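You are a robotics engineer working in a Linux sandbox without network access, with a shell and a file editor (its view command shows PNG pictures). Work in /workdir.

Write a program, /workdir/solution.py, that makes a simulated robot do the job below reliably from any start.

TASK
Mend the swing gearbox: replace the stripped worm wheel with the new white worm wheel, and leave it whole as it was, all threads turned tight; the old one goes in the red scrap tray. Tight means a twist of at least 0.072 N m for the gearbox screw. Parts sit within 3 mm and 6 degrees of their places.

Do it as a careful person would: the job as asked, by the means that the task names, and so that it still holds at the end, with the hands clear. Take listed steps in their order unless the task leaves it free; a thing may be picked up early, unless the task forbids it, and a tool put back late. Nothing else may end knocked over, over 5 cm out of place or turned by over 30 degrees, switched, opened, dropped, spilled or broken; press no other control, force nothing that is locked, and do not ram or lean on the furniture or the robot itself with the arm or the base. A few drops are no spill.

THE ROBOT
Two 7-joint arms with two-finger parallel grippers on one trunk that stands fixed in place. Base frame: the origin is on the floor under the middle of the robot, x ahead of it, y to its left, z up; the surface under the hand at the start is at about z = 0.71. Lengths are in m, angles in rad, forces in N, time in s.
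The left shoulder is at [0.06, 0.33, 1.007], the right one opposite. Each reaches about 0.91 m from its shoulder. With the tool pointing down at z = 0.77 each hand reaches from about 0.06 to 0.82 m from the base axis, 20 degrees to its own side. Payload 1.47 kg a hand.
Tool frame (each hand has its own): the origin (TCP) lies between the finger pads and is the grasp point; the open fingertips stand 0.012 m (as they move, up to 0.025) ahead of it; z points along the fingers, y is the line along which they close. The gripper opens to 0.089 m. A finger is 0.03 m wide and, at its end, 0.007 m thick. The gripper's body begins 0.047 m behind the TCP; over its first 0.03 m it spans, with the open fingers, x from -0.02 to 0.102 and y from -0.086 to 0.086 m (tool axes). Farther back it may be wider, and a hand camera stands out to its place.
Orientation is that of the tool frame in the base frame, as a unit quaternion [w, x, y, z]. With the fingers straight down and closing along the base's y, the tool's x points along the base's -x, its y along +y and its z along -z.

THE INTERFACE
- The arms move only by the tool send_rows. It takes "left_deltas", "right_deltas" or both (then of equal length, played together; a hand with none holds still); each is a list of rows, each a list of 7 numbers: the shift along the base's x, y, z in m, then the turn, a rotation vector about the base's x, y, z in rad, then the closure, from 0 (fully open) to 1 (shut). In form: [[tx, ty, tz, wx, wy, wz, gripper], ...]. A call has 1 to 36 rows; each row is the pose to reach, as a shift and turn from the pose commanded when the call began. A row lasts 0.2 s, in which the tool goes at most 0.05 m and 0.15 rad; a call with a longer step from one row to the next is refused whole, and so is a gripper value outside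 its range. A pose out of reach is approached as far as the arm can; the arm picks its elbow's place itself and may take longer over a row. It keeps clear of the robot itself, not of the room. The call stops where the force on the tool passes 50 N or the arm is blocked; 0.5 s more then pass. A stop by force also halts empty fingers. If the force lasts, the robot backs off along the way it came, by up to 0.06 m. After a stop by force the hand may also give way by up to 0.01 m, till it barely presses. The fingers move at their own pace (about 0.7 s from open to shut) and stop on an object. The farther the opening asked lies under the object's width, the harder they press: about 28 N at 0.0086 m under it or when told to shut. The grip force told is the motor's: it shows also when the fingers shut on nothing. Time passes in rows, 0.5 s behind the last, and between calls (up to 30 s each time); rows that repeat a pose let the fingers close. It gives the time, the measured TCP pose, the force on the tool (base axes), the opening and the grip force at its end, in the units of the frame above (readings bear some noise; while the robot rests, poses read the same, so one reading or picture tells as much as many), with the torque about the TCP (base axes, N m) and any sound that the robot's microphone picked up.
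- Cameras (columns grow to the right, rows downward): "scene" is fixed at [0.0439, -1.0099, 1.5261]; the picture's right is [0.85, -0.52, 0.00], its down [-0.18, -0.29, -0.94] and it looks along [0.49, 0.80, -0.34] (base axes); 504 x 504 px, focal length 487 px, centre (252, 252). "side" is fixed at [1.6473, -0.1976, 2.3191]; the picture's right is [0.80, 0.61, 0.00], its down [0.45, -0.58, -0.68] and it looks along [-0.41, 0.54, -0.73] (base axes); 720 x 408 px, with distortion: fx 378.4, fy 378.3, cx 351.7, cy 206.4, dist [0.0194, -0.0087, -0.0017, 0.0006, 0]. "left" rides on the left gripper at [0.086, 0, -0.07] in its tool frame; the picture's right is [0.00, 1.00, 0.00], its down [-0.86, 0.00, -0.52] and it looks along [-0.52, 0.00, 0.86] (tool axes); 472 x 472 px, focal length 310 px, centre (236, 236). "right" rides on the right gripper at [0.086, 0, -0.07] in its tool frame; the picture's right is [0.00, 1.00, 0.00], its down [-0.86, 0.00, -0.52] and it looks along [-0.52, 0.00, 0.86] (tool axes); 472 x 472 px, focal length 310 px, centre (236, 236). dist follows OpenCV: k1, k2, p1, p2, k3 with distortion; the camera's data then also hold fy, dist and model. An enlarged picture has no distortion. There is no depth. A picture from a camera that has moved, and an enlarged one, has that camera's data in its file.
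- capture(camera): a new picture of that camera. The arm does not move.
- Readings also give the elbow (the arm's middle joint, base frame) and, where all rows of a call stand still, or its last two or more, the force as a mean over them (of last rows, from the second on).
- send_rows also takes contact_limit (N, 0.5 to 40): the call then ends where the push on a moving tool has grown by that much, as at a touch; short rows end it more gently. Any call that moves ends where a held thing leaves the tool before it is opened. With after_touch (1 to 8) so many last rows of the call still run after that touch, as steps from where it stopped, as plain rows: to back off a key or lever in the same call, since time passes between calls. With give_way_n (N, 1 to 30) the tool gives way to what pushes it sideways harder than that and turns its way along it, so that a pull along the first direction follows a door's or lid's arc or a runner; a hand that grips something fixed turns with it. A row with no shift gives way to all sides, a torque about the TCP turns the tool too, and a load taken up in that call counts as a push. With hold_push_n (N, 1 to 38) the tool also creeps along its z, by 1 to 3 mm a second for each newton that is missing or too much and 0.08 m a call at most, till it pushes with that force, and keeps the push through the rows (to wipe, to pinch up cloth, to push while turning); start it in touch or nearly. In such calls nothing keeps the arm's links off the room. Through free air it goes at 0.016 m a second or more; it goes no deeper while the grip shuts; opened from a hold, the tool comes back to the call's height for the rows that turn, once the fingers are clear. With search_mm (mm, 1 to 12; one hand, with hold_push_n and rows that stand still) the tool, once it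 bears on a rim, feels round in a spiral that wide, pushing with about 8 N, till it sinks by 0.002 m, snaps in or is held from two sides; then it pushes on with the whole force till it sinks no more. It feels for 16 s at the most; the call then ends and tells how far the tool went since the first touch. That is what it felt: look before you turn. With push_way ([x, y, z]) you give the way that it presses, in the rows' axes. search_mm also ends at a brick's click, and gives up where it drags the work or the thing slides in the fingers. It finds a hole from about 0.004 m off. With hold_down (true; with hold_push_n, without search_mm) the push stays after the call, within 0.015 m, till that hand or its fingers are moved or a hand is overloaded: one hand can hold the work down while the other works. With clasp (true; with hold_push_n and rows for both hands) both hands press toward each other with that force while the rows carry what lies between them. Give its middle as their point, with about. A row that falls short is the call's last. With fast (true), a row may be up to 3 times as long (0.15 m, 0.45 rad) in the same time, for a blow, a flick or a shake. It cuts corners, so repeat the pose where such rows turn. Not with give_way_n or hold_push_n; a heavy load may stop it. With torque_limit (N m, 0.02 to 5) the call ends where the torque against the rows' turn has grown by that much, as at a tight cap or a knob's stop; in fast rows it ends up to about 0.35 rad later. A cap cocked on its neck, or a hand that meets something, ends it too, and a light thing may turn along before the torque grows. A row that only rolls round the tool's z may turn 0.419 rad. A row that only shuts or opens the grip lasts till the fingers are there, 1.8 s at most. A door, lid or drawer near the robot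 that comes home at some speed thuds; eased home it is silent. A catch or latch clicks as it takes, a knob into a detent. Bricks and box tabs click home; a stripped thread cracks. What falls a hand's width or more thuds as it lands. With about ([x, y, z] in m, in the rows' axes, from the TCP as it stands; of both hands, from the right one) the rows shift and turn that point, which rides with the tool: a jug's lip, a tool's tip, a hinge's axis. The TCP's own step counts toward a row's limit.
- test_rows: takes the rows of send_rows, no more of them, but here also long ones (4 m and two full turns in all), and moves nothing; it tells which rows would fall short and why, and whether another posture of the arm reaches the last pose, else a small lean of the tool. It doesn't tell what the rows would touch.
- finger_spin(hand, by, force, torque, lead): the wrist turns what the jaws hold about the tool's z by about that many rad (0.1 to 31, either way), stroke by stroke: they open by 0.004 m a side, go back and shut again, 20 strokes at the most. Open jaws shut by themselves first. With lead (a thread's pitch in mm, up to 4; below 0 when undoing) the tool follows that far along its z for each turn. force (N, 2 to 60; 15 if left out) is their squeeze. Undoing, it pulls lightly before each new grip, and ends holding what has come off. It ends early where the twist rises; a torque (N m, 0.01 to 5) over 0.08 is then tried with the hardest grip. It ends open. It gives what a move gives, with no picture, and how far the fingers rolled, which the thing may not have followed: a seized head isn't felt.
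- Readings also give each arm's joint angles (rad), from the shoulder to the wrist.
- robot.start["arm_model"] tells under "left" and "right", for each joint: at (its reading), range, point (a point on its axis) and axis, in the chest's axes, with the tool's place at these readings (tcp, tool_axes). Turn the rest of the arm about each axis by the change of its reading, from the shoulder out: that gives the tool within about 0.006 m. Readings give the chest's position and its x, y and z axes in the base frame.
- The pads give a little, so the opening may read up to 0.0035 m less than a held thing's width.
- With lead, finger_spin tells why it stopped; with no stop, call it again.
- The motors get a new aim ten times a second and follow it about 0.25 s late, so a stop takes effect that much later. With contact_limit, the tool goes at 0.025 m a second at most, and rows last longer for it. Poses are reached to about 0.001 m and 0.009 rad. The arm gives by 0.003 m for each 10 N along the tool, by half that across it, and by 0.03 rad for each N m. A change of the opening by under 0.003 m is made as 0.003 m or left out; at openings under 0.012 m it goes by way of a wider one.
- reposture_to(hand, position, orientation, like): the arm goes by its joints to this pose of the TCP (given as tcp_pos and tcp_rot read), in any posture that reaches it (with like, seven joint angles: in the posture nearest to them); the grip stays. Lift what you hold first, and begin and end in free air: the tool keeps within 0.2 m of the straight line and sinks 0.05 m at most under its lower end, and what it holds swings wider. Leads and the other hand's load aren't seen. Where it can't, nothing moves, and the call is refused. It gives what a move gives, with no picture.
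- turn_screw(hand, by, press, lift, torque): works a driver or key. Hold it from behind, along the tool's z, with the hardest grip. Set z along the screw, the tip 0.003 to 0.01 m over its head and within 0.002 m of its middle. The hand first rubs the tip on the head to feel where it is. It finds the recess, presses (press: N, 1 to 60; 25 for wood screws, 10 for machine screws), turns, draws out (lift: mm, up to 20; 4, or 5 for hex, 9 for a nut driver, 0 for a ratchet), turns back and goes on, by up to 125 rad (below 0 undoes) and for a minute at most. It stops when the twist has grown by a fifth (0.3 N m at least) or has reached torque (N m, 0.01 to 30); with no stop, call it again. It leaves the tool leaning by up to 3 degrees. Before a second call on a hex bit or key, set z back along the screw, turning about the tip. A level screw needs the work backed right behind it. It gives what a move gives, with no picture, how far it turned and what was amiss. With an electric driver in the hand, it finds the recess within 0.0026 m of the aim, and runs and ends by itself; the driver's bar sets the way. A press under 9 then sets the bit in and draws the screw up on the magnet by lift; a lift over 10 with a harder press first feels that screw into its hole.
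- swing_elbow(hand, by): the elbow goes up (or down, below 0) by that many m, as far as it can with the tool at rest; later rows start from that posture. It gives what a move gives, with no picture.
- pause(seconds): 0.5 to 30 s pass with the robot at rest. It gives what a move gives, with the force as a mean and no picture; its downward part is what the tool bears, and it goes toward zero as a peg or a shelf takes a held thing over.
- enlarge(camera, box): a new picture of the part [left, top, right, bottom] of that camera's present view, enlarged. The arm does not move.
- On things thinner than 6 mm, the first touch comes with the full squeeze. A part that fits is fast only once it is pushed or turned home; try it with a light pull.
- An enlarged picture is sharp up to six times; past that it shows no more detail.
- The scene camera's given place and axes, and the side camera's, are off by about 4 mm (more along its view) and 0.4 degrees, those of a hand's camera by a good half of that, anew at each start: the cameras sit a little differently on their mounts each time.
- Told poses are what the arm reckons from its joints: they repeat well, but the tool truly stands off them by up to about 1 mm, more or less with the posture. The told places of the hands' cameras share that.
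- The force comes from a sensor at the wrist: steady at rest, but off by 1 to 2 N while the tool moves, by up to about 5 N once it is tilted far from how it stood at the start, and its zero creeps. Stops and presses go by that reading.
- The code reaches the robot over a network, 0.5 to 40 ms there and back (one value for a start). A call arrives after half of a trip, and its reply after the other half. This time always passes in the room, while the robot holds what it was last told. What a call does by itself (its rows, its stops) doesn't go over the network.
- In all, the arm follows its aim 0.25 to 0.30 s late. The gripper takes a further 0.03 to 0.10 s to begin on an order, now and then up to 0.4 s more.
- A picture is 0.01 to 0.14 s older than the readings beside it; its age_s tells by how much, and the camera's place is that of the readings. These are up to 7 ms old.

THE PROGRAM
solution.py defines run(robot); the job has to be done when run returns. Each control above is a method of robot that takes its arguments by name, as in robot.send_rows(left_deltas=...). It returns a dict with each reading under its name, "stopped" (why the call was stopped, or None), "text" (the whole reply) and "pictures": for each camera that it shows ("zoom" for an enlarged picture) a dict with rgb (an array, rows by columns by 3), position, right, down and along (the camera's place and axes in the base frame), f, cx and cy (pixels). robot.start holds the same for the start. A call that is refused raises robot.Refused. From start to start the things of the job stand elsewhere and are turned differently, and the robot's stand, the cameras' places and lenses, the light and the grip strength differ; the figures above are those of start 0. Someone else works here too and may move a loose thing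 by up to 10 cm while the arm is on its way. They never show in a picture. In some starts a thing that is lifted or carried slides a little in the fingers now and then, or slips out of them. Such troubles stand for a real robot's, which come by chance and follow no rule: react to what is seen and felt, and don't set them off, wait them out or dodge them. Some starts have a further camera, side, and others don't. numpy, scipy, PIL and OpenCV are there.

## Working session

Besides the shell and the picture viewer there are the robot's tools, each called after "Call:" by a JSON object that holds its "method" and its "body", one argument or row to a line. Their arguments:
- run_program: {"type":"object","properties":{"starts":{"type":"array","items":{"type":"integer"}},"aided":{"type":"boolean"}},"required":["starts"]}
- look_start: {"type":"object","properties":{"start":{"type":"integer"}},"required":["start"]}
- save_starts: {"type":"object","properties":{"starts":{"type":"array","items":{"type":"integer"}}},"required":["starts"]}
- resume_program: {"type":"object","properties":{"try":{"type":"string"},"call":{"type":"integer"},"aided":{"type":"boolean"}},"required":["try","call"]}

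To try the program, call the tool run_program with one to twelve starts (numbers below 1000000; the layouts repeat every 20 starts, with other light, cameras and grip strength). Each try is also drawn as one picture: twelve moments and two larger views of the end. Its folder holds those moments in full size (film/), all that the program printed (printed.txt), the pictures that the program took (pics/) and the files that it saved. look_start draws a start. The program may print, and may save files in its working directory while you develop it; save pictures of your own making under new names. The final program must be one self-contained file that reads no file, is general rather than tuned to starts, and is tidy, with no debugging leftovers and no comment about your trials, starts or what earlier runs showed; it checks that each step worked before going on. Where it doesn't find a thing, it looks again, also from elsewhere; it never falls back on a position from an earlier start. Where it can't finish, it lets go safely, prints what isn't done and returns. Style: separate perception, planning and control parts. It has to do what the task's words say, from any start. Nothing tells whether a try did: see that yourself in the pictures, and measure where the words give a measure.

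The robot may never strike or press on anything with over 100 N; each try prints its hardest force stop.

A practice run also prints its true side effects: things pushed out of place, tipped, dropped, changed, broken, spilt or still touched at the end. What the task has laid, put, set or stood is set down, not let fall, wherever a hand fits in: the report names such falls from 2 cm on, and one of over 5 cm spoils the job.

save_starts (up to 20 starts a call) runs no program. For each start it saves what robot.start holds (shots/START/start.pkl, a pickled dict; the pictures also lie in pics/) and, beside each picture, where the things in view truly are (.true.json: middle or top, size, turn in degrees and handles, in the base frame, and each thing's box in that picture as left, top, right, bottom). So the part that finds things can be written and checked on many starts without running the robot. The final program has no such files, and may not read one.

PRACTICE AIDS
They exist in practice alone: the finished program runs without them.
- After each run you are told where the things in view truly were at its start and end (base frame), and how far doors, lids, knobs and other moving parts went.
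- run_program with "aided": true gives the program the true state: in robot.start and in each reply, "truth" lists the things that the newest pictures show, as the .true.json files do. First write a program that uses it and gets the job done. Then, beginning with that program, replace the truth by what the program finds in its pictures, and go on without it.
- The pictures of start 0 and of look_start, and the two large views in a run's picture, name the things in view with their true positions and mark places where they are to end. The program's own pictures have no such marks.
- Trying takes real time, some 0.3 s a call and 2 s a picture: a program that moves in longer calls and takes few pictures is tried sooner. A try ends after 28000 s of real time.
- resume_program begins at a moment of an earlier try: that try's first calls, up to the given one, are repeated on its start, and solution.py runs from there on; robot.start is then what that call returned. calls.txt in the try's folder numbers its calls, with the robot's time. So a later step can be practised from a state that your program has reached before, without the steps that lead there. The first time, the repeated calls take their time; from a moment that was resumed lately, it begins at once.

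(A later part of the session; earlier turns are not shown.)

```bash
cd /workdir && sed -n 420,800p src/e_job.py; cat src/z_dev.py
```

```text
        self.scout.loose[part].heading = np.pi
        self.fetch(self.left, part)
        self.left.rise(part.clear)
        self.set_down(self.scout.search_tray(tray), TRAY_FLOOR)
        if length(self.scout.search_tray(tray) - self.scout.loose[part].top[:2]) > 0.035:
            raise Unfinished(f"the {part.name} is not in the tray")
        self.left.rest()


# ---------------------------------------------------------------------------------------------
# Working the screws
# ---------------------------------------------------------------------------------------------

TIGHT_TWIST = 0.18


class Screwdriver:
    """Brings the driver into the right hand, works it, and lays it back in its cradle.

    The right hand can pick it up only by the side, but has to work it from behind: the left hand
    holds it by its neck while the right one changes between the two grips.
    """

    def __init__(self, scout):
        self.scout, self.left, self.right = scout, scout.left, scout.right
        self.cradle = self.neck = None
        self.from_behind = False

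    def pick_up(self):
        right = self.right
        driver = self.scout.locate_driver()
        self.cradle = self.cradle or driver
        self.neck = handover_place(self.cradle)
        grasp, heading = cradle_pose(driver)
        right.move(grasp + 0.04 * UP, heading)
        right.touch(grasp, 4)
        right.grip(0)
        if not right.holds(HANDLE_WIDTH):
            right.grip(0.052)
            raise Missing("the fingers did not find the screwdriver")
        self.from_behind = False
        right.rise(grasp[2] + 0.04, step=0.01)

    def hand_to_left(self):
        left, right = self.left, self.right
        if self.from_behind:
            right.travel(self.neck + 0.06 * UP, -np.pi / 2, SPINDLE_TOP + 0.012 + DRIVER_REACH)
        else:
            place, lean = crosswise_pose(self.neck)
            right.travel(self.neck + [0.02, -0.19, -0.05], -np.pi / 2)
            right.follow([right.pose(place - [0, 0.05, 0], lean=lean), right.pose(place, lean=lean)])
        left.travel(self.neck + [0, 0.26, 0.02], np.pi / 2, gap=0.06)
        left.move(self.neck + [0, 0.16, 0], lean=[-np.pi / 2, 0, 0])
        left.look()
        left.move(self.neck + [0, 0.06, 0])
        left.touch(self.neck + [0, 0.008, 0], 4)
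        left.grip(0)
        if not left.holds(NECK_WIDTH):
            self.withdraw_left()
            raise Missing("the left hand has missed the screwdriver")
        right.grip(0.055)

    def withdraw_left(self):
        self.left.grip(0.06)
        self.left.move(self.neck + [0, 0.16, 0])
        self.left.look()
        self.left.rest()

    def take_from_left(self, from_behind):
        right = self.right
        place, lean = (self.neck + 0.06 * UP, np.zeros(3)) if from_behind else crosswise_pose(self.neck)
        right.move(place, lean=lean, dwell=2)
        right.grip(0)
        if not right.holds(HANDLE_WIDTH):
            right.grip(0.055)
            raise Missing("the right hand has missed the screwdriver")
        self.from_behind = from_behind
        self.withdraw_left()

    def lay_down(self):
        right = self.right
        if length(right.lean) > 1:
            right.follow([right.pose(right.aim - [0, 0.05, 0]),
                          right.pose(self.neck + [0.02, -0.19, -0.05], lean=np.zeros(3))])
        grasp, heading = cradle_pose(self.cradle)
        right.travel(grasp + 0.035 * UP, heading)
        right.look()
        right.touch(grasp - 0.005 * UP, 3)
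        right.grip(0.052)
        right.rise(CRUISE)
        self.scout.driver = self.cradle

    def fetch(self):
        if not self.left.holds(NECK_WIDTH) and not self.right.holds(HANDLE_WIDTH):
            self.pick_up()
        if self.right.holds(HANDLE_WIDTH) and not self.from_behind:
            self.hand_to_left()
        if not self.right.holds(HANDLE_WIDTH):
            self.take_from_left(from_behind=True)

    def put_down(self):
        """Lay the driver in its cradle if a hand holds it."""
        if self.right.holds(HANDLE_WIDTH) and self.from_behind:
            self.hand_to_left()
        if self.left.holds(NECK_WIDTH):
            self.take_from_left(from_behind=False)
        if self.right.holds(HANDLE_WIDTH):
            self.lay_down()

    def put_back(self):
        """Lay the driver in its cradle, and see that it lies there."""
        for _ in range(2):
            self.put_down()
            seen = self.scout.locate_driver()
            if length(seen.butt - self.cradle.butt) < 0.02 and abs(wrap(seen.direction - self.cradle.direction)) < 0.2:
                return
            self.pick_up()
        raise Unfinished("the screwdriver does not lie in its cradle")

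    def measure_tip(self, heading):
        """The driver's tip in the tool's axes: its length by touch, the rest by sight."""
        arm, board = self.right, board_spot(self.cradle)
        arm.travel(at(board, BOARD_TOP + DRIVER_REACH + 0.03), heading, SPINDLE_TOP + 0.012 + DRIVER_REACH)
        if not arm.touch(at(board, BOARD_TOP + DRIVER_REACH - 0.006), 2) and not arm.touch(arm.aim - 0.01 * UP, 2):
            raise Unfinished("the screwdriver's tip is not to be felt")
        ahead = arm.place[2] - BOARD_TOP + 0.0005
        for aside in (0.02, -0.02):
            arm.move(at(board + aside * unit(heading), BOARD_TOP + ahead + 0.06), dwell=1)
            near = arm.place + ahead * arm.axes[:, 2]
            view = arm.look(near, 0.02)
            pixel = find_tip(view, near)
            if pixel is not None:
                eye, ray = (view.eye - arm.place) @ arm.axes, view.ray(pixel) @ arm.axes
                return eye + ray * (ahead - eye[2]) / ray[2]
        raise Unfinished("the screwdriver's tip is not to be seen")

    def aim_at(self, screw):
        """Bring the driver's tip just over a screw's head; returns the tip in the tool's axes."""
        arm = self.right
        head = at(self.scout.gearbox.holes[screw], HEAD_TOP + self.scout.lifts[screw])
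        heading = azimuth("right", head) + 1.4
        tip = self.measure_tip(heading)

        def bring_tip(goal, dwell=0):
            place, lean = driver_pose(goal, tip, heading)
            arm.move(place, heading, lean, dwell=dwell)

        bring_tip(at(arm.place + arm.axes @ tip, SPINDLE_TOP + 0.012))
        bring_tip(at(head, SPINDLE_TOP + 0.012))
        bring_tip(head + 0.03 * UP, dwell=1)
        head, score = find_part(arm.look(head, 0.02), SCREW, head, 0.006, by_colour=False)[0]
        if score < 0.6:
            raise Unfinished("a screw's head is not to be seen")
        for _ in range(5):
            bring_tip(head + 0.006 * UP)
            if length((arm.place + arm.axes @ tip - head)[:2]) < 0.0008:
                break
        arm.look(head, 0.02)
        return tip

    def loosen(self, screw):
        self.aim_at(screw)
        self.right.turn_screw(by=-4, press=10, lift=4)
        self.right.rise(self.right.aim[2] + 0.02, step=0.01)

    def tighten(self, screw):
        """Drive a screw home and turn on till the wrist feels it tight; tells whether it did."""
        arm, tight = self.right, False
        tip = self.aim_at(screw)
        if "twist" in arm.turn_screw(by=60, press=10, lift=4, torque=0.12):
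            slack = arm.twist
            arm.stay(5, hold_push_n=10)
            while arm.roll < 2.85 and arm.twist - slack < TIGHT_TWIST:
                arm.move(heading=arm.heading - 0.1, dwell=1, steady=True)
            tight = arm.twist - slack >= TIGHT_TWIST and (arm.place + arm.axes @ tip)[2] < HEAD_TOP
            self.scout.lifts[screw] = 0.0
            arm.move(heading=arm.heading + 0.05, steady=True)
        arm.rise(arm.aim[2] + 0.02, step=0.01)
        return tight


class Screws:
    """The cover's three screws: the fingers spin and carry them, the driver makes them tight."""

    def __init__(self, scout, fitter, driver):
        self.scout, self.right, self.fitter, self.driver = scout, scout.right, fitter, driver
        self.carried = None
        self.slack = [0, 1, 2]

    def spin(self, screw, way, strokes):
        """Turn a screw by its head, up (way 1) or down (-1), and feel how high it then stands."""
        arm, gap = self.right, SCREW.open_gap
        gearbox = self.scout.inspect()[1]
        xy, heading = gearbox.holes[screw], screw_heading(gearbox, screw)
        first, last = (azimuth("right", xy) + end * way * HALF_STROKE for end in (-1, 1))
        over = at(xy, HEAD_TOP + FINGERTIP + 0.014)
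        arm.travel(over, heading, SPINDLE_TOP + FINGERTIP + 0.015, gap)
        arm.touch(at(xy, PLATE_TOP + FINGERTIP - 0.003), 3)
        plate = arm.place[2]
        if abs(plate - FINGERTIP - PLATE_TOP) > 0.0025:
            raise Unfinished("the fingers do not get down around a screw's head")
        low = at(xy, plate + 0.0006)
        start, end = (low, low + STROKE_RISE * UP)[::way]
        arm.move(start, steady=True)
        try:
            for _ in range(strokes):
                arm.follow([arm.pose(gap=gap), arm.pose(start, first, gap=gap),
                            arm.pose(start, first, gap=0), arm.pose(end, last, gap=0)], steady=True)
                if arm.opening < 0.004:
                    break
        except Slipped:
            pass
        finally:
            arm.grip(gap)
        arm.move(over)
        arm.grip(0)
        arm.touch(at(xy, plate + self.scout.lifts[screw] * (way > 0)), 2)
        self.scout.lifts[screw] = float(np.clip(arm.place[2] - plate - 0.003, 0, THREAD))
        arm.rest()

    def undo(self, screw):
        """Turn a screw out of its thread; the driver starts one that the fingers cannot."""
        lifts = self.scout.lifts
        for tries in range(1, 7):
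            before = lifts[screw]
            self.spin(screw, 1, max(3, int((THREAD - before) / STROKE_RISE) + 2))
            if lifts[screw] > THREAD - 0.0008:
                return
            if tries >= 3 and lifts[screw] < before + 0.0005:
                self.driver.fetch()
                self.driver.loosen(screw)
                self.driver.put_back()
        raise Unfinished("a screw does not come loose")

    def pluck(self, screw, top, heading):
        """Draw a screw out of its hole by its head; one that is held back is left there."""
        arm = self.right
        arm.travel(top + (FINGERTIP + 0.03) * UP, heading, gap=SCREW.open_gap)
        self.fitter.grasp(arm, SCREW, top, heading)
        start = arm.aim
        if arm.touch(start + 0.012 * UP, 3) or arm.pull > 2:
            arm.move(start, step=0.002)
            arm.grip(SCREW.open_gap)
            raise Unfinished("a screw does not come out of its hole")
        self.scout.lifts.pop(screw, None)
        self.scout.racked.discard(screw)
        self.carried = screw

    def insert(self, xy, seat, heading):
        """Stand the carried screw in a hole."""
        arm = self.right
        arm.travel(at(xy, seat + SCREW.hang + 0.012), heading)
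        if not arm.holds(SCREW.width):
            raise Slipped("a screw has slipped from the hand")
        if not arm.feel_down(seat + SCREW.hang, 2, 0.0009):
            arm.rise(CRUISE)
            raise Unfinished("a screw does not go into its hole")
        arm.grip(SCREW.open_gap)
        self.carried = None
        arm.rise(CRUISE)

    def park(self):
        """Stand the carried screw, if there is one, in the rack."""
        screw = self.carried
        if screw is not None:
            rack, heading = self.scout.inspect_rack()
            self.insert(rack.holes[screw], BOARD_TOP, heading)
            self.scout.racked.add(screw)

    def take_out(self, screw):
        scout = self.scout
        if screw in scout.lifts:
            self.undo(screw)
            gearbox = scout.inspect()[1]
            self.pluck(screw, at(gearbox.holes[screw], HEAD_TOP + THREAD), screw_heading(gearbox, screw))
        self.park()

    def put_in(self, screw):
        """Stand a screw in its hole of the gearbox and spin it most of the way home."""
        scout = self.scout
        if screw in scout.racked:
            rack, heading = scout.inspect_rack()
            self.pluck(screw, at(rack.places[screw], BOARD_TOP + SCREW.height), heading)
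        if self.carried is not None:
            gearbox = scout.inspect()[1]
            self.insert(gearbox.holes[screw], SCREW.seat, screw_heading(gearbox, screw))
            scout.lifts[screw] = THREAD
        for _ in range(3):
            self.spin(screw, -1, int(scout.lifts[screw] / STROKE_RISE) - 1)
            if scout.lifts[screw] < THREAD / 2:
                return
        raise Unfinished("a screw does not take its thread")

    def tighten(self):
        self.scout.inspect()
        self.driver.fetch()
        while self.slack:
            if not any(self.driver.tighten(self.slack[0]) for _ in range(3)):
                raise Unfinished("a screw could not be turned tight")
            del self.slack[0]


# ---------------------------------------------------------------------------------------------
# The job
# ---------------------------------------------------------------------------------------------

ATTEMPTS = 4


class Job:
    """The steps of the repair in their order; each can be begun again after the hands let go."""

    def __init__(self, robot):
        self.troubles = (Unfinished, robot.Refused)
        self.left, self.right = Arm(robot, "left"), Arm(robot, "right")
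        self.scout = Scout(self.left, self.right)
        self.fitter = Fitter(self.scout)
        self.driver = Screwdriver(self.scout)
        self.screws = Screws(self.scout, self.fitter, self.driver)

    def steps(self):
        fitter, screws = self.fitter, self.screws
        return [
            ("find the gearbox, the new wheel and the screwdriver", self.survey),
            ("stand the new wheel ready on the bench", partial(fitter.remove, NEW_WHEEL)),
            ("pull off the knob", partial(fitter.remove, KNOB)),
            *((f"take out screw {screw + 1}", partial(screws.take_out, screw)) for screw in range(3)),
            ("lift off the cover", partial(fitter.remove, COVER)),
            ("take out the collar", partial(fitter.remove, COLLAR)),
            ("take out the stripped wheel", partial(fitter.remove, OLD_WHEEL)),
            ("put the stripped wheel in the tray", partial(fitter.scrap, OLD_WHEEL)),
            ("put in the new wheel", partial(fitter.mount, NEW_WHEEL)),
            ("put in the collar", partial(fitter.mount, COLLAR)),
            ("put on the cover", fitter.mount_cover),
            *((f"put in screw {screw + 1}", partial(screws.put_in, screw)) for screw in range(3)),
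            ("turn the screws tight", screws.tighten),
            ("put the screwdriver back", self.driver.put_back),
            ("press on the knob", fitter.mount_knob),
        ]

    def survey(self):
        self.left.rest()
        self.right.rest()
        self.scout.survey()

    def tried(self, action):
        """Do an action; tells whether it worked, and prints why if it did not."""
        try:
            action()
        except self.troubles as trouble:
            print(f"Trouble: {trouble}.")
            return False
        return True

    def let_go(self):
        """Put down whatever the hands hold, and bring them clear of the work."""
        for arm in (self.left, self.right):
            arm.stay(3)
        for action in (self.fitter.park, self.screws.park, self.driver.put_down, self.left.rest, self.right.rest):
            any(self.tried(action) for _ in range(2))

    def attempt(self, step):
        for _ in range(ATTEMPTS):
            if self.tried(step):
                return True
            self.let_go()
        return False

    def run(self, steps):
        for done, (_, step) in enumerate(steps):
            if not self.attempt(step):
                print("Not done: " + "; ".join(name for name, _ in steps[done:]) + ".")
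                return
        self.tried(self.right.rest)
        print("The gearbox is mended.")


def run(robot):
    job = Job(robot)
    job.run(job.steps())


# ------------------------------- development tail -------------------------------
import pickle, traceback, sys, time
RESUME=None      # (run folder, step index)
SLIP_STOP=True
STOP_AFTER=None  # last step index to do
np.set_printoptions(precision=4, suppress=True, linewidth=200)
def _stack(depth):
    f=sys._getframe(depth); names=[]; part=None
    while f:
        n=f.f_code.co_name
        if f.f_code.co_filename==_stack.__code__.co_filename and n not in('run','call','follow','move','look','<lambda>','<listcomp>','<genexpr>','_run','wrapped','tried','attempt','d_tried','d_attempt'): names.append(n)
        if part is None and isinstance(f.f_locals.get('part'),Part): part=f.f_locals['part'].name
        f=f.f_back
    return '>'.join(names[::-1])+(f'[{part}]' if part else '')
class Logged:
    SKIP=('time_s','left_','right_','chest','right joints','left joints','head pan')
    def __init__(s,robot):
        s.r=robot; s.start=robot.start; s.Refused=robot.Refused; s.f=open('log.txt','w'); s.n=0; s.known={}; s.where=''; s.truth=None; s.job=None; s.screws=None
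    def note(s,*a): print('##',*a,file=s.f,flush=True)
    def watch(s,truth):
        for t in truth or []:
            if 'centre' in t and 'yaw' in t and t['name']!='gearbox screw':
                o=s.known.get(t['name'])
                if o is None or np.linalg.norm(np.array(o['centre'])-t['centre'])>0.0025 or abs(o.get('tilt',0)-t.get('tilt',0))>1 or abs(o['yaw']-t['yaw'])>2:
                    s.note('truth',t['name'],t['centre'],t.get('yaw'),t.get('tilt')); s.known[t['name']]=t
        sc=sorted((t['centre'],t['tilt']) for t in truth or [] if t['name']=='gearbox screw')
        if sc and sc!=s.screws: s.note('truth screws',*[f"{c} {t}" for c,t in sc]); s.screws=sc
    def __getattr__(s,name):
        fn=getattr(s.r,name)
        def call(**kw):
            w=_stack(1)
            if w!=s.where: print('>>',w,file=s.f); s.where=w
            try: d=fn(**kw)
            except s.Refused as e: s.n+=1; print(s.n,'REFUSED',name,e,file=s.f,flush=True); raise
            s.n+=1
            side='left' if ('left_deltas' in kw or kw.get('hand')=='left' or kw.get('camera')=='left') else 'right'
            ex=' | '.join(l for l in d.get('text','').split('\n') if not l.startswith(s.SKIP) and not l.startswith('stops so far')).replace("the force on the tool changed by as much as was asked; the commanded pose now lies on the row's line, as far along as the tool got",'touch')
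            opts={k:(len(v) if k.endswith('deltas') else v) for k,v in kw.items() if k not in('hand','camera','position','orientation','like')}
            if side+'_tcp_pos' in d:
                q=d[side+'_tcp_rot']; h=bearing(Rotation.from_quat([*q[1:],q[0]]).as_matrix()[:,0]); J=d[side+'_joint angles']
                print(s.n,f"{d['time_s']:.0f}",name[:5],side[0],*d[side+'_tcp_pos'],f'h{h:.3f}','F',*d[side+'_ft_force'],'Tz',d[side+'_torque'][2],'o',d[side+'_opening'],'J',round(J[0],1),round(J[4],1),round(J[6],2),' '.join(f"{k.replace('left_deltas','n').replace('right_deltas','n')}={v}" for k,v in opts.items()),ex[:400],file=s.f,flush=True)
            else: print(s.n,name,side[0],ex[:300] if name=='test_rows' else '',file=s.f,flush=True)
            if name in('capture','enlarge'):
                arm=getattr(s.job,side); s.truth=d.get('truth')
                for p in d['pictures'].values():
                    q={k:v for k,v in p.items() if k!='rgb'}
                    q['position']=q['position']-arm.level*UP
                    q.update(truth=d.get('truth'),label=w,side=side,tcp=arm.place,axes=arm.axes,opening=arm.opening,gains=arm.camera.gains,mount=arm.camera.mount)
                    pickle.dump(q,open(f'p{s.n:03d}.pkl','wb')); cv2.imwrite(f'p{s.n:03d}.png',p['rgb'][:,:,::-1])
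                s.watch(d.get('truth'))
            return d
        return call
def _names(robot):
    n={k:v for k,v in globals().items() if isinstance(v,Part) or (isinstance(v,type) and v.__module__==Job.__module__)}
    n.update(robot=robot,Refused=robot.Refused); return n
def _save(job,robot,path):
    ids={id(v):k for k,v in _names(robot).items()}
    class P(pickle.Pickler):
        def persistent_id(s,o): return ids.get(id(o))
    for a in (job.left,job.right): a.reply={k:v for k,v in a.reply.items() if k not in('pictures',)}
    P(open(path,'wb')).dump((robot.n,job))
def _load(robot,path):
    names=_names(robot)
    class U(pickle.Unpickler):
        def persistent_load(s,k): return names[k]
    return U(open(path,'rb')).load()
def experiment(job,robot): return False
def run(robot):
    robot=Logged(robot); robot.watch(robot.start.get('truth')); G=globals()
    def spy(owner,name,extra=None):
        fn=owner[name] if isinstance(owner,dict) else getattr(owner,name)
        def wrapped(*a,**k):
            r=fn(*a,**k); robot.note(name,str(extra(a,r) if extra else r).replace('array','').replace('np.float64','').replace('\n','').replace('  ',' ')[:260]); return r
        if isinstance(owner,dict): owner[name]=wrapped
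        else: setattr(owner,name,wrapped)
    for n in ('find_part','find_tray','find_driver','find_tip','crossing','find_edge','parking_spot'): spy(G,n)
    spy(G,'find_pattern',lambda a,r: f"{r.centre} {r.axis:.4f} sc {r.scores.round(2)} off {(1000*np.linalg.norm(r.places-r.holes,axis=1)).round(1)}")
    spy(Screws,'spin',lambda a,r: (a[1:],{k:round(1000*v,1) for k,v in a[0].scout.lifts.items()}))
    spy(Arm,'feel_top'); spy(Screwdriver,'measure_tip'); spy(Screwdriver,'tighten'); spy(Camera,'calibrate',lambda a,r:(r,a[0].mount)); spy(Arm,'feel_down',lambda a,r:(r,round(1000*(a[0].place[2]-a[1]),1)))
    def d_tried(self,action):
        try: action()
        except self.troubles as trouble:
            robot.note('TROUBLE',trouble); print(f'call {robot.n} {robot.where}: {trouble}')
            for arm in (self.right,self.left): arm.look()
            if isinstance(trouble,Slipped) and SLIP_STOP:
                _save(self,robot,'state99.pkl'); robot.note('STEP',99,'after call',robot.n)
                arm=self.left if 'left hand' in str(trouble) else self.right
                arm.stay(5); xy=arm.place[:2].copy()
                (self.right if arm is self.left else self.left).rest()
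                for place,heading in list(lookouts(arm.side,xy))[:3]: arm.travel(place,heading); arm.look()
                raise Exception('slip stop')
            return False
        return True
    Job.tried=d_tried
    first=0
    if RESUME:
        first=RESUME[1]; robot.n,job=_load(robot,f'/workdir/runs/{RESUME[0]}/state{first}.pkl')
    else: job=Job(robot)
    robot.job=job
    attempt=Job.attempt; count=[first]
    def d_attempt(self,step):
        robot.note('STEP',count[0],'after call',robot.n); _save(self,robot,f'state{count[0]}.pkl'); count[0]+=1
        return attempt(self,step)
    Job.attempt=d_attempt
    try:
        if not experiment(job,robot): job.run(job.steps()[first:None if STOP_AFTER is None else STOP_AFTER+1])
    except Exception as e: robot.note('CRASH',traceback.format_exc()); print('CRASH',repr(e),robot.n,robot.where)
    print('calls',robot.n,'cpu %.0f'%time.process_time())
```

```bash
cd /workdir && ls runs | tr '\n' ' ' && ls runs/030_start140 | head -30 && cat tools/lg.py tools/ev.py tools/pics.py tools/use.py tools/edit.py tools/grid.py; nproc; free -g
```

```text
002_start0 003_start0 004_start0 005_start0 006_start0 007_start0 008_start0 009_start0 010_start0 011_start0 012_start0 013_start0 013_start1 013_start2 013_start3 014_start0 015_start0 016_start1 016_start17 016_start18 016_start8 017_start1 017_start17 017_start18 017_start8 018_start0 019_start0 019_start3 019_start7 020_start100 020_start101 020_start102 020_start103 020_start104 020_start105 020_start106 020_start107 021_start100 021_start101 021_start102 021_start103 021_start104 021_start105 021_start106 021_start108 021_start109 021_start110 021_start111 021_start112 022_start103 023_start101 023_start106 023_start108 023_start110 023_start111 023_start113 023_start117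 023_start118 024_start106 025_start120 025_start121 025_start122 025_start123 025_start125 025_start126 025_start131 025_start132 025_start133 025_start137 025_start138 025_start139 026_start120 027_start120 028_start120 028_start122 028_start131 028_start132 029_start132 030_start122 030_start132 030_start140 030_start141 030_start143 030_start144 030_start145 030_start146 030_start147 030_start148 030_start149 030_start150 031_start140 calls.txt
film.png
log.txt
p008.pkl
p008.png
p009.pkl
p009.png
p011.pkl
p011.png
p016.pkl
p016.png
p018.pkl
p018.png
p020.pkl
p020.png
p022.pkl
p022.png
p023.pkl
p023.png
p024.pkl
p024.png
p025.pkl
p025.png
p027.pkl
p027.png
p029.pkl
p029.png
p031.pkl
p031.png
p033.pkl
import sys,re
# lg.py run first last : compact log view
run=sys.argv[1]; a=int(sys.argv[2]); b=int(sys.argv[3]); w=int(sys.argv[4]) if len(sys.argv)>4 else 170
n=0
for l in open(f'/workdir/runs/{run}/log.txt'):
    l=l.rstrip()
    m=re.match(r'(\d+) ',l)
    if m: n=int(m.group(1))
    if a<=n<=b and not re.match(r'\d+ (enlarge|capture)',l):
        l=l.replace('send_ ','').replace('contact_limit','cl').replace('out of reach, approached as far as the arm can','OOR'); l=re.sub(r'stops so far: \d+( \| )?','',l); l=re.sub(r'head pan[^|]*','',l)
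        print(l[:w])
import sys,re
# ev.py run [first last w]: notes and unusual events only
a=int(sys.argv[2]) if len(sys.argv)>2 else 0; b=int(sys.argv[3]) if len(sys.argv)>3 else 9999; w=int(sys.argv[4]) if len(sys.argv)>4 else 150
n=0;t=0;where=''
for l in open(f'/workdir/runs/{sys.argv[1]}/log.txt'):
    l=l.rstrip(); m=re.match(r'(\d+) (\d+)?',l)
    if m: n=int(m.group(1)); t=m.group(2) or t
    if l.startswith('>>'): where=l[3:].replace('traced>','')
    if not a<=n<=b: continue
    l=l.replace('send_ ','').replace('contact_limit','cl').replace('out of reach, approached as far as the arm can','OOR'); l=re.sub(r'stops so far: \d+( \| )?','',l)
    if l.startswith('##'):
        if not re.search('nest|cutters|leaflet|wire|cloth|rotor|gear scrap',l): print(n,t,'' if 'truth' in l else where[-28:],l[2:w])
    elif re.search(r'OOR|heard|leant|left the tool|blocked|turn_|passed|search',l) and m: print(l[:w+60])
import pickle,glob,cv2,numpy as np,os
def load(run,n):
    q=pickle.load(open(f'/workdir/runs/{run}/p{n:03d}.pkl','rb')); q['rgb']=cv2.imread(f'/workdir/runs/{run}/p{n:03d}.png')[:,:,::-1].copy(); q['n']=n; q['run']=run; return q
def labelled(run,test):
    for f in sorted(glob.glob(f'/workdir/runs/{run}/p*.pkl')):
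        q=pickle.load(open(f,'rb'))
        if test(q['label']): yield load(run,int(os.path.basename(f)[1:-4]))
def T(q,name): return [t for t in (q['truth'] or []) if t['name']==name]
def sheet(out,ims,cols,size=None):
    if size: ims=[cv2.resize(i,(size,size),interpolation=cv2.INTER_AREA if i.shape[0]>size else cv2.INTER_CUBIC) for i in ims]
    ims=list(ims)
    while len(ims)%cols: ims.append(np.zeros_like(ims[0]))
    cv2.imwrite(out,np.vstack([np.hstack(ims[i:i+cols]) for i in range(0,len(ims),cols)])[:,:,::-1])
def tool(q):
    r,d,a=(np.array(q[k]) for k in('right','down','along'))
    x=-0.8563*d-0.5166*a; z=-0.5166*d+0.8563*a
    return np.array(q['position'])-0.086*x+0.07*z,np.stack([x,r,z],1)
import sys; sys.path.insert(0,'/workdir/tools')
from pics import *
for f in ('a_head','b_sight','c_plan'): exec(open(f'/workdir/src/{f}.py').read())
np.set_printoptions(precision=2,suppress=True,linewidth=170)
NAMES={'knob':'cream pull knob','cover':'black gearbox cover','collar':'brass clutch collar','stripped wheel':'stripped worm wheel','white wheel':'white worm wheel'}
PARTS={p.name:p for p in (KNOB,COVER,COLLAR,OLD_WHEEL,NEW_WHEEL)}
def start(s): return pickle.load(open(f'/workdir/shots/{s}/start.pkl','rb'))
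def V(q): return View(q,q['gains'],q['mount'])
A,B,C,D,J,Z=('/workdir/src/'+f+'.py' for f in('a_head','b_sight','c_plan','d_control','e_job','z_dev'))
def sub(f,a,b,n=1):
    s=open(f).read(); assert s.count(a)>=1,(f,a); assert n==0 or s.count(a)==n,(f,a,s.count(a)); open(f,'w').write(s.replace(a,b))
def span(f,a,b,new):
    s=open(f).read(); i=s.index(a); j=s.index(b,i) if b else len(s); open(f,'w').write(s[:i]+new+s[j:])
import cv2,numpy as np,sys
# grid.py out cols size files...
out=sys.argv[1]; cols=int(sys.argv[2]); sz=int(sys.argv[3]); fs=sys.argv[4:]
ims=[]
for f in fs:
    im=cv2.imread(f)
    if im is None: print('missing',f); continue
    k=sz/max(im.shape[:2]); im=cv2.resize(im,None,fx=k,fy=k,interpolation=cv2.INTER_CUBIC if k>1 else cv2.INTER_AREA)
    c=np.zeros((sz,sz,3),np.uint8); c[:im.shape[0],:im.shape[1]]=im[:sz,:sz]
    lab='/'.join([p for p in f.split('/') if p not in('runs','pics')])[-34:]
    cv2.putText(c,lab,(3,14),0,0.45,(0,255,255),1); ims.append(c)
while len(ims)%cols: ims.append(np.zeros((sz,sz,3),np.uint8))
cv2.imwrite(out,np.vstack([np.hstack(ims[i:i+cols]) for i in range(0,len(ims),cols)]))
2
               total        used        free      shared  buff/cache   available
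Mem:               3           0           3           0           0           3
Swap:              0           0           0
```

View /workdir/tmp/g.png

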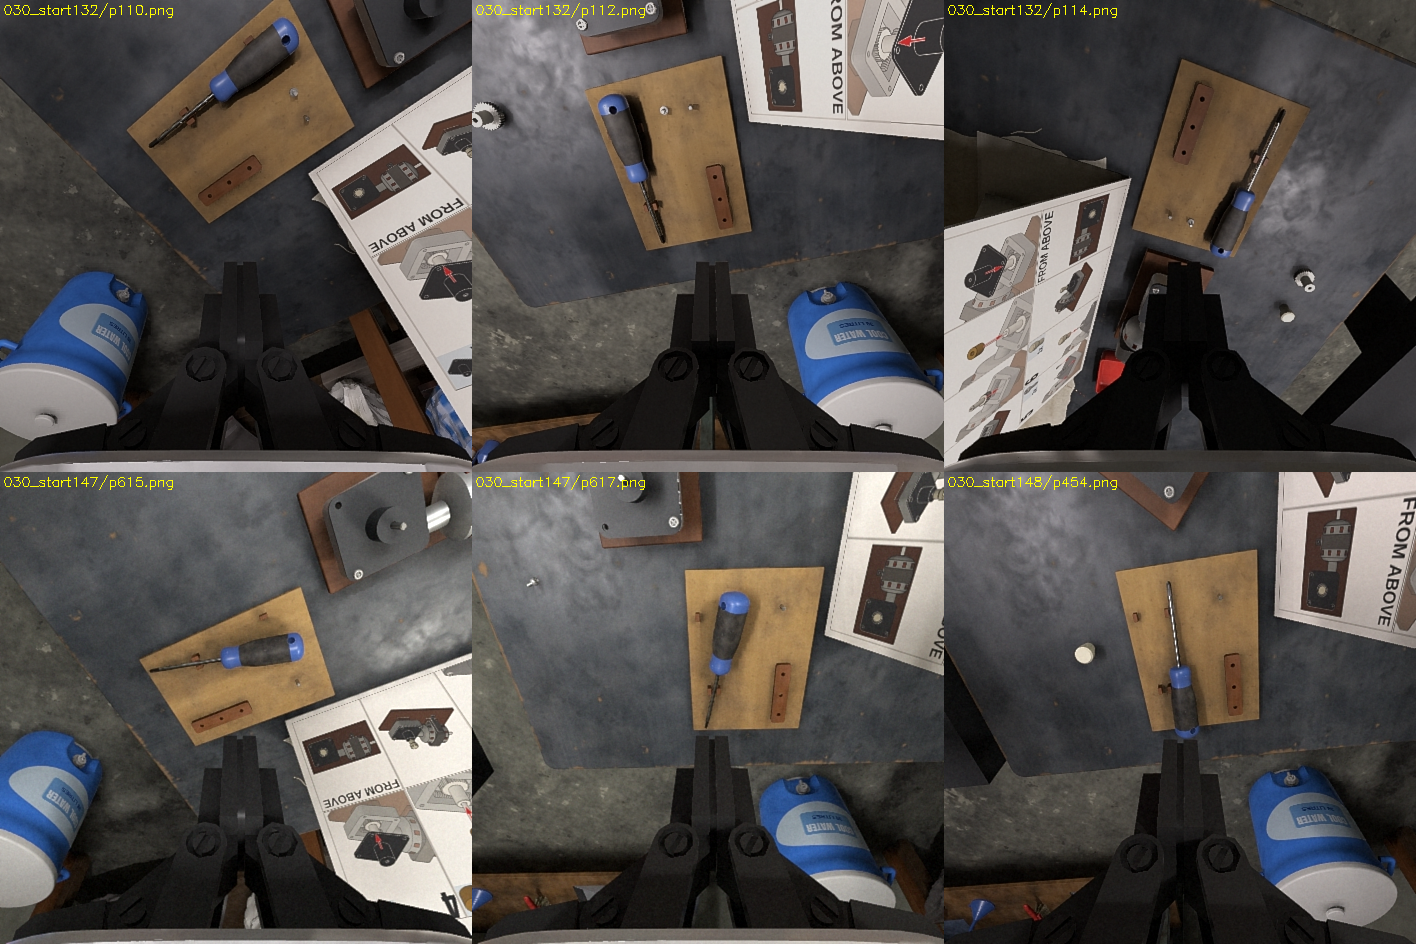

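```bash
cd /workdir && grep -n "STEP" runs/030_start140/log.txt | tr '\n' ';' ; python tools/lg.py 030_start140 268 330 190; cat runs/031_start140/log.txt | cut -c1-200 | tail -40; tail -30 solution.py
```

```text
10:## STEP 0 after call 0;87:## STEP 1 after call 29;126:## STEP 2 after call 44;177:## STEP 3 after call 68;247:## STEP 4 after call 104;316:## STEP 5 after call 140;385:## STEP 6 after call 176;415:## STEP 7 after call 189;447:## STEP 8 after call 202;477:## STEP 9 after call 215;531:## STEP 10 after call 239;567:## STEP 11 after call 254;602:## STEP 12 after call 268;680:## STEP 13 after call 301;746:## STEP 14 after call 334;812:## STEP 15 after call 367;268 603 r 0.4981 -0.1525 0.9099 h1.610 F 0.4 -0.7 0.1 Tz -0.01 o 0.0347 J 0.3 -0.0 -1.22 n=3
## STEP 12 after call 268
>> mount_cover>fetch>pick_up>locate>hover>travel[cover]
269 605 r 0.3598 -0.0747 0.8204 h1.602 F 0.5 -0.5 0.5 Tz -0.01 o 0.0428 J 0.5 -0.0 -0.89 n=8
>> mount_cover>fetch>pick_up>locate>hover[cover]
## find_part [(([ 0.3596, -0.0753, 0.741 ]), 1.6588441133499146)]
>> mount_cover>fetch>pick_up>inspect_cover>sight>travel[cover]
271 607 r 0.3613 -0.1231 0.8796 h1.599 F 0.3 -0.6 0.3 Tz -0.01 o 0.0428 J 0.4 0.0 -1.03 n=6
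>> mount_cover>fetch>pick_up>inspect_cover>sight[cover]
## find_pattern [ 0.359 -0.0752] 1.5913 sc [1.67 1.83 1.47] off [0. 0. 0.]
>> mount_cover>fetch>pick_up>locate>hover>travel[cover]
273 609 r 0.3594 -0.0751 0.8201 h1.591 F 0.4 -0.7 0.3 Tz -0.01 o 0.0428 J 0.5 -0.0 -0.88 n=4
>> mount_cover>fetch>pick_up>locate>hover[cover]
## find_part [(([ 0.3589, -0.0753, 0.741 ]), 1.7093355655670166)]
>> mount_cover>fetch>pick_up>grasp[cover]
275 610 r 0.3581 -0.076 0.7771 h1.591 F 0.3 -0.6 0.4 Tz -0.01 o 0.0428 J 0.5 -0.1 -0.84 n=2
>> mount_cover>fetch>pick_up>grasp>touch[cover]
276 613 r 0.3592 -0.0756 0.7487 h1.591 F 0.4 -0.6 0.5 Tz -0.01 o 0.0428 J 0.5 -0.1 -0.8 n=8 cl=4
>> mount_cover>fetch>pick_up>grasp>grip>stay[cover]
277 614 r 0.3592 -0.0756 0.7488 h1.591 F 0.3 -0.6 0.6 Tz 0.0 o 0.0267 J 0.5 -0.1 -0.8 n=3
>> mount_cover>fetch>pick_up>rise[cover]
278 615 r 0.3587 -0.0752 0.7737 h1.591 F 0.3 -0.5 -0.3 Tz -0.01 o 0.0267 J 0.5 -0.1 -0.83 n=3
>> mount_cover>put_on>inspect>sight_gearbox>sight>travel[cover]
279 618 r 0.5008 -0.2 0.9146 h1.599 F 0.3 -0.7 0.2 Tz -0.01 o 0.0267 J 0.3 -0.0 -1.31 n=10
>> mount_cover>put_on>inspect>sight_gearbox>sight[cover]
## truth brass clutch collar [0.499, -0.152, 0.795] -91.0 0
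## truth black gearbox cover [0.5, -0.199, 0.891] -88.0 0
## find_pattern [ 0.4988 -0.152 ] 1.6036 sc [2.08 2.  1.94] off [0. 0. 0.]
>> mount_cover>put_on[cover]
281 619 r 0.4992 -0.1521 0.8795 h1.599 F 0.5 -0.8 0.3 Tz 0.0 o 0.0267 J 0.3 -0.0 -1.2 n=2
>> mount_cover>put_on>check_hold[cover]
## truth black gearbox cover [0.499, -0.152, 0.856] -88.0 0
## find_part [(([ 0.4994, -0.1514, 0.8721]), 1.2941441535949707)]
>> mount_cover>put_on[cover]
283 620 r 0.4989 -0.152 0.8657 h1.599 F 0.2 -0.6 0.0 Tz -0.01 o 0.0267 J 0.3 -0.0 -1.2 n=2
>> mount_cover>put_on>feel_down>touch[cover]
284 627 r 0.4989 -0.1521 0.8186 h1.605 F 0.4 -0.7 -0.2 Tz -0.01 o 0.0267 J 0.3 -0.0 -1.21 n=31 cl=4
## feel_down (np.True_, (-0.8))
>> mount_cover>put_on>square_cover[cover]
## truth black gearbox cover [0.498, -0.151, 0.795] -88.0 0
## find_edge 1.6075537361522445
286 628 r 0.4988 -0.152 0.8196 h1.605 F 0.3 -0.7 -0.1 Tz -0.01 o 0.0267 J 0.3 -0.0 -1.21 n=3
## find_edge 1.6075537361522445
288 629 r 0.4988 -0.152 0.8194 h1.596 F 0.4 -0.7 -0.1 Tz -0.01 o 0.0267 J 0.3 -0.0 -1.2 n=3
## find_edge 1.5975537361522445
290 631 r 0.4988 -0.152 0.8193 h1.605 F 0.4 -0.8 -0.2 Tz -0.01 o 0.0267 J 0.3 -0.0 -1.21 n=3
>> mount_cover>put_on>feel_down>touch[cover]
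291 633 r 0.4993 -0.1519 0.8133 h1.605 F 0.3 -0.5 0.2 Tz 0.0 o 0.0267 J 0.3 -0.0 -1.2 n=9 cl=4 stopped in row 8 (right hand): touch
>> mount_cover>put_on>feel_down[cover]
292 634 r 0.4994 -0.152 0.8149 h1.605 F -1.2 -0.5 0.1 Tz -0.01 o 0.0267 J 0.3 -0.0 -1.21 n=3
>> mount_cover>put_on>feel_down>touch[cover]
293 635 r 0.4997 -0.1523 0.813 h1.605 F -0.1 -0.9 0.2 Tz -0.02 o 0.0267 J 0.3 -0.0 -1.2 n=5 cl=4 stopped in row 3 (right hand): touch
>> mount_cover>put_on>feel_down[cover]
294 636 r 0.4991 -0.1514 0.8143 h1.605 F -0.4 -2.9 -0.6 Tz -0.01 o 0.0267 J 0.3 -0.0 -1.2 n=3
>> mount_cover>put_on>feel_down>touch[cover]
295 638 r 0.4988 -0.1516 0.8131 h1.605 F 0.2 -1.3 0.2 Tz -0.01 o 0.0267 J 0.3 -0.0 -1.2 n=5 cl=4 stopped in row 3 (right hand): touch
>> mount_cover>put_on>feel_down[cover]
296 639 r 0.4987 -0.1515 0.8149 h1.605 F 2.1 -2.5 -0.2 Tz -0.02 o 0.0267 J 0.3 -0.0 -1.2 n=3
>> mount_cover>put_on>feel_down>touch[cover]
297 640 r 0.4987 -0.1518 0.8126 h1.605 F 0.6 -1.8 0.3 Tz -0.02 o 0.0267 J 0.3 -0.0 -1.2 n=5 cl=4 stopped in row 4 (right hand): touch
## feel_down (np.True_, (1.2))
>> mount_cover>release>grip>stay[cover]
298 642 r 0.4983 -0.1513 0.8124 h1.605 F 0.4 -0.8 0.2 Tz -0.02 o 0.0428 J 0.3 -0.0 -1.2 n=3
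>> mount_cover>release>rise[cover]
299 643 r 0.498 -0.1508 0.9095 h1.605 F 0.3 -0.8 -0.1 Tz -0.01 o 0.0428 J 0.3 -0.0 -1.22 n=3
>> mount_cover>sight_gearbox>sight>travel
300 644 r 0.4997 -0.2003 0.9147 h1.605 F 0.3 -0.7 0.0 Tz -0.02 o 0.0428 J 0.3 0.0 -1.32 n=4
>> mount_cover>sight_gearbox>sight
## truth black gearbox cover [0.498, -0.151, 0.79] -88.0 1
## find_pattern [ 0.4988 -0.1511] 1.6106 sc [1.89 2.04 1.46] off [0.2 0.2 0.2]
## STEP 13 after call 301
>> put_in>inspect_rack>sight>travel
302 647 r 0.5588 -0.3439 0.8792 h-1.585 F 0.3 -0.7 0.0 Tz -0.02 o 0.0428 J 0.1 0.0 1.53 n=13
>> put_in>inspect_rack>sight
## truth screws [0.559, -0.422, 0.725] 0 [0.559, -0.39, 0.725] 0 [0.56, -0.357, 0.725] 0
## find_pattern [ 0.5593 -0.39 ] -1.5786 sc [1.12 1.14 1.22] off [0.2 0.5 0.2]
>> put_in>pluck>travel
304 650 r 0.5601 -0.3574 0.7881 h-1.582 F 0.3 -0.8 0.5 Tz -0.02 o 0.0149 J 0.1 0.1 1.47 n=6
>> put_in>pluck>grasp[screw]
305 650 r 0.5597 -0.3576 0.7695 h-1.582 F 0.3 -0.6 0.2 Tz -0.01 o 0.0149 J 0.1 0.1 1.46 n=1
>> put_in>pluck>grasp>touch[screw]
306 653 r 0.5601 -0.3576 0.7519 h-1.582 F 0.3 -0.6 0.0 Tz -0.02 o 0.0149 J 0.1 0.1 1.46 n=8 cl=4
>> put_in>pluck>grasp>grip>stay[screw]
307 654 r 0.56 -0.3576 0.752 h-1.582 F 0.3 -0.7 0.1 Tz -0.02 o 0.0093 J 0.1 0.1 1.46 n=3
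>> put_in>pluck>touch
308 656 r 0.5596 -0.3579 0.7634 h-1.582 F 0.5 -0.7 0.1 Tz -0.02 o 0.0093 J 0.1 0.1 1.46 n=8 cl=3
>> put_in>inspect>sight_gearbox>sight>travel
309 660 r 0.5001 -0.1998 0.9146 h1.596 F 0.6 -0.7 0.1 Tz -0.01 o 0.0093 J 0.1 -0.0 -1.31 n=17
>> put_in>inspect>sight_gearbox>sight
## truth screws [0.5, -0.199, 0.888] 0 [0.559, -0.39, 0.725] 0
## find_pattern [ 0.4988 -0.1512] 1.6108 sc [1.95 2.04 1.47] off [0.1 0.1 0.1]
>> put_in>insert>travel
311 663 r 0.4665 -0.1227 0.8151 h-0.730 F 0.1 -0.7 -0.1 Tz -0.02 o 0.0093 J 0.2 -0.1 1.26 n=12
>> put_in>insert>feel_down>touch
312 666 r 0.4668 -0.1224 0.8042 h-0.730 F 0.8 -0.6 -0.3 Tz 0.0 o 0.0093 J 0.2 -0.1 1.27 n=11 cl=2 stopped in row 10 (right hand): touch
## feel_down (np.True_, (0.5))
>> put_in>insert>grip>stay
313 667 r 0.4668 -0.1224 0.8042 h-0.730 F 0.6 -0.9 0.1 Tz -0.01 o 0.0149 J 0.2 -0.1 1.27 n=3
>> put_in>insert>rise
314 668 r 0.4659 -0.123 0.9096 h-0.730 F 0.4 -0.8 -0.3 Tz -0.02 o 0.0149 J 0.2 -0.0 1.21 n=3
>> put_in>spin>inspect>sight_gearbox>sight>travel
315 671 r 0.5013 -0.1993 0.9144 h1.608 F 0.5 -0.7 0.1 Tz -0.02 o 0.0149 J 0.1 -0.0 -1.31 n=10
>> put_in>spin>inspect>sight_gearbox>sight
## truth screws [0.466, -0.122, 0.778] 0 [0.559, -0.39, 0.725] 0
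## find_pattern [ 0.4989 -0.1514] 1.6055 sc [1.09 1.98 1.38] off [0.5 0.3 0.1]
>> put_in>spin>travel
317 674 r 0.4674 -0.1222 0.8193 h-0.737 F 0.5 -0.6 0.3 Tz -0.02 o 0.0149 J 0.2 -0.1 1.26 n=11
>> put_in>spin>touch
318 676 r 0.4674 -0.1229 0.803 h-0.737 F 0.5 -0.8 0.7 Tz -0.03 o 0.0149 J 0.2 -0.1 1.27 n=8 cl=3 stopped in row 7 (right hand): touch
>> put_in>spin
319 677 r 0.4664 -0.1222 0.8038 h-0.737 F 0.6 -0.7 0.0 Tz -0.02 o 0.0149 J 0.2 -0.1 1.27 n=1
320 683 r 0.4668 -0.1228 0.8032 h-1.781 F -0.1 0.0 0.1 Tz -0.03 o 0.0087 J 0.4 -0.0 2.27 n=22
321 689 r 0.4668 -0.1228 0.8034 h-1.783 F 0.2 -0.6 0.0 Tz -0.02 o 0.0093 J 0.4 -0.0 2.27 n=24
322 695 r 0.4669 -0.1224 0.8032 h-1.782 F 0.8 -0.4 0.1 Tz -0.02 o 0.0087 J 0.4 -0.0 2.27 n=24
323 701 r 0.4667 -0.1229 0.8029 h-1.781 F -0.2 -0.7 -0.1 Tz -0.02 o 0.0087 J 0.4 -0.0 2.26 n=24
324 708 r 0.4668 -0.123 0.803 h-1.781 F -1.1 -2.8 1.2 Tz -0.03 o 0.0087 J 0.4 -0.0 2.27 n=24
325 714 r 0.4666 -0.1233 0.8031 h-1.782 F -0.9 -2.9 1.2 Tz -0.02 o 0.0087 J 0.4 -0.0 2.27 n=24
326 720 r 0.4668 -0.1225 0.8039 h-1.786 F -0.1 -0.3 2.2 Tz -0.01 o 0.0087 J 0.4 -0.0 2.27 n=24
327 726 r 0.4668 -0.1229 0.803 h-1.782 F -1.8 -2.1 0.2 Tz 0.02 o 0.0087 J 0.4 -0.0 2.26 n=24
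>> put_in>spin>grip>stay
328 728 r 0.4668 -0.1221 0.8034 h-1.773 F 0.4 -0.9 -0.1 Tz -0.02 o 0.0149 J 0.4 -0.0 2.26 n=3
>> put_in>spin
329 728 r 0.4659 -0.1226 0.8187 h-1.773 F 0.5 -0.8 0.0 Tz -0.02 o 0.0149 J 0.4 -0.0 2.25 n=1
>> put_in>spin>grip>stay
330 730 r 0.4662 -0.1225 0.819 h-1.773 F 0.5 -0.8 -0.2 Tz -0.02 o 0.0 J 0.4 -0.0 2.25 n=3
>> put_in>spin>touch
## truth screws [0.559, -0.422, 0.725] 0 [0.559, -0.39, 0.725] 0 [0.56, -0.357, 0.725] 0
>> experiment>fetch>pick_up>locate>hover>travel[cover]
269 605 send_ r 0.3591 -0.0745 0.8207 h1.602 F 0.4 -0.3 0.5 Tz -0.01 o 0.0428 J 0.5 -0.0 -0.89 n=8 
>> experiment>fetch>pick_up>locate>hover[cover]
270 enlarge r 
## find_part [(([ 0.3596, -0.0747, 0.741 ]), 1.6984747648239136)]
>> experiment>fetch>pick_up>inspect_cover>sight>travel[cover]
271 607 send_ r 0.3616 -0.1227 0.88 h1.599 F 0.6 -0.5 0.5 Tz -0.01 o 0.0428 J 0.4 0.0 -1.03 n=6 
>> experiment>fetch>pick_up>inspect_cover>sight[cover]
272 enlarge r 
## find_pattern [ 0.3592 -0.0753] 1.5934 sc [1.76 1.82 1.53] off [0.1 0.1 0.1]
>> experiment>fetch>pick_up>locate>hover>travel[cover]
273 609 send_ r 0.36 -0.075 0.8204 h1.591 F 0.5 -0.7 0.4 Tz 0.0 o 0.0428 J 0.5 -0.0 -0.88 n=4 
>> experiment>fetch>pick_up>locate>hover[cover]
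274 enlarge r 
## find_part [(([ 0.3591, -0.0751, 0.741 ]), 1.7341722249984741)]
>> experiment>fetch>pick_up>grasp[cover]
275 610 send_ r 0.3588 -0.0747 0.7769 h1.591 F 0.4 -0.6 0.5 Tz -0.02 o 0.0428 J 0.5 -0.1 -0.83 n=2 
>> experiment>fetch>pick_up>grasp>touch[cover]
276 613 send_ r 0.3595 -0.0754 0.7485 h1.591 F 0.3 -0.5 0.5 Tz -0.01 o 0.0428 J 0.5 -0.1 -0.8 n=8 contact_limit=4 
>> experiment>fetch>pick_up>grasp>grip>stay[cover]
277 614 send_ r 0.3594 -0.0754 0.7485 h1.591 F 0.2 -0.5 0.7 Tz 0.0 o 0.0267 J 0.5 -0.1 -0.8 n=3 
>> experiment>fetch>pick_up>rise[cover]
278 615 send_ r 0.3586 -0.0749 0.7737 h1.591 F 0.4 -0.7 -0.3 Tz -0.01 o 0.0267 J 0.5 -0.1 -0.83 n=3 
>> experiment>inspect>sight_gearbox>sight>travel
279 618 send_ r 0.5011 -0.2007 0.9134 h1.602 F 0.2 -0.6 -0.1 Tz -0.01 o 0.0267 J 0.3 -0.0 -1.31 n=10 
>> experiment>inspect>sight_gearbox>sight
280 enlarge r 
## truth brass clutch collar [0.499, -0.152, 0.795] -91.0 0
## truth black gearbox cover [0.501, -0.2, 0.89] -88.0 0
## find_pattern [ 0.499 -0.1518] 1.6036 sc [2.05 1.97 1.96] off [0. 0. 0.]
>> experiment>travel
281 621 send_ r 0.4203 -0.0799 1.0199 h-1.568 F 0.5 -0.6 -0.3 Tz -0.01 o 0.0267 J 0.4 0.0 2.15 n=14 
282 624 send_ l 0.4202 0.2197 0.9202 h1.565 F 0.3 -0.5 -0.1 Tz 0.0 o 0.08 J -0.5 0.3 1.65 n=11 
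>> experiment
283 627 send_ l 0.4204 0.1198 0.9601 h-0.787 F 2.1 -2.7 -3.2 Tz -0.31 o 0.08 J -0.3 1.5 0.5 n=12 
284 enlarge l 
## truth black gearbox cover [0.42, -0.08, 0.997] 90.0 0
285 628 send_ l 0.4198 0.12 1.0659 h0.000 F 1.9 -2.9 -2.3 Tz -0.29 o 0.08 J -0.3 1.5 0.79 n=3 
286 enlarge l 
            return False
        return True
    Job.tried=d_tried
    first=0
    if RESUME:
        first=RESUME[1]; robot.n,job=_load(robot,f'/workdir/runs/{RESUME[0]}/state{first}.pkl')
    else: job=Job(robot)
    robot.job=job
    attempt=Job.attempt; count=[first]
    def d_attempt(self,step):
        robot.note('STEP',count[0],'after call',robot.n); _save(self,robot,f'state{count[0]}.pkl'); count[0]+=1
        return attempt(self,step)
    Job.attempt=d_attempt
    try:
        if not experiment(job,robot): job.run(job.steps()[first:None if STOP_AFTER is None else STOP_AFTER+1])
    except Exception as e: robot.note('CRASH',traceback.format_exc()); print('CRASH',repr(e),robot.n,robot.where)
    print('calls',robot.n,'cpu %.0f'%time.process_time())
RESUME=('030_start140',12)
def experiment(job,robot):
    left,right,scout=job.left,job.right,job.scout
    job.fitter.fetch(right,COVER)
    g=scout.inspect()[1]
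    p=np.array([0.42,-0.08,1.02])
    right.travel(p,-np.pi/2)
    left.travel(p+[0,0.3,-0.1],np.pi/2,gap=0.08)
    left.move(p+[0,0.2,-0.06],lean=[-np.pi/2,0,0])
    left.look(p-0.04*UP,0.055)
    left.move(p+[0,0.2,0.045],lean=[-np.pi/2,0,0])
    left.look(p-0.04*UP,0.055)
    return True
```

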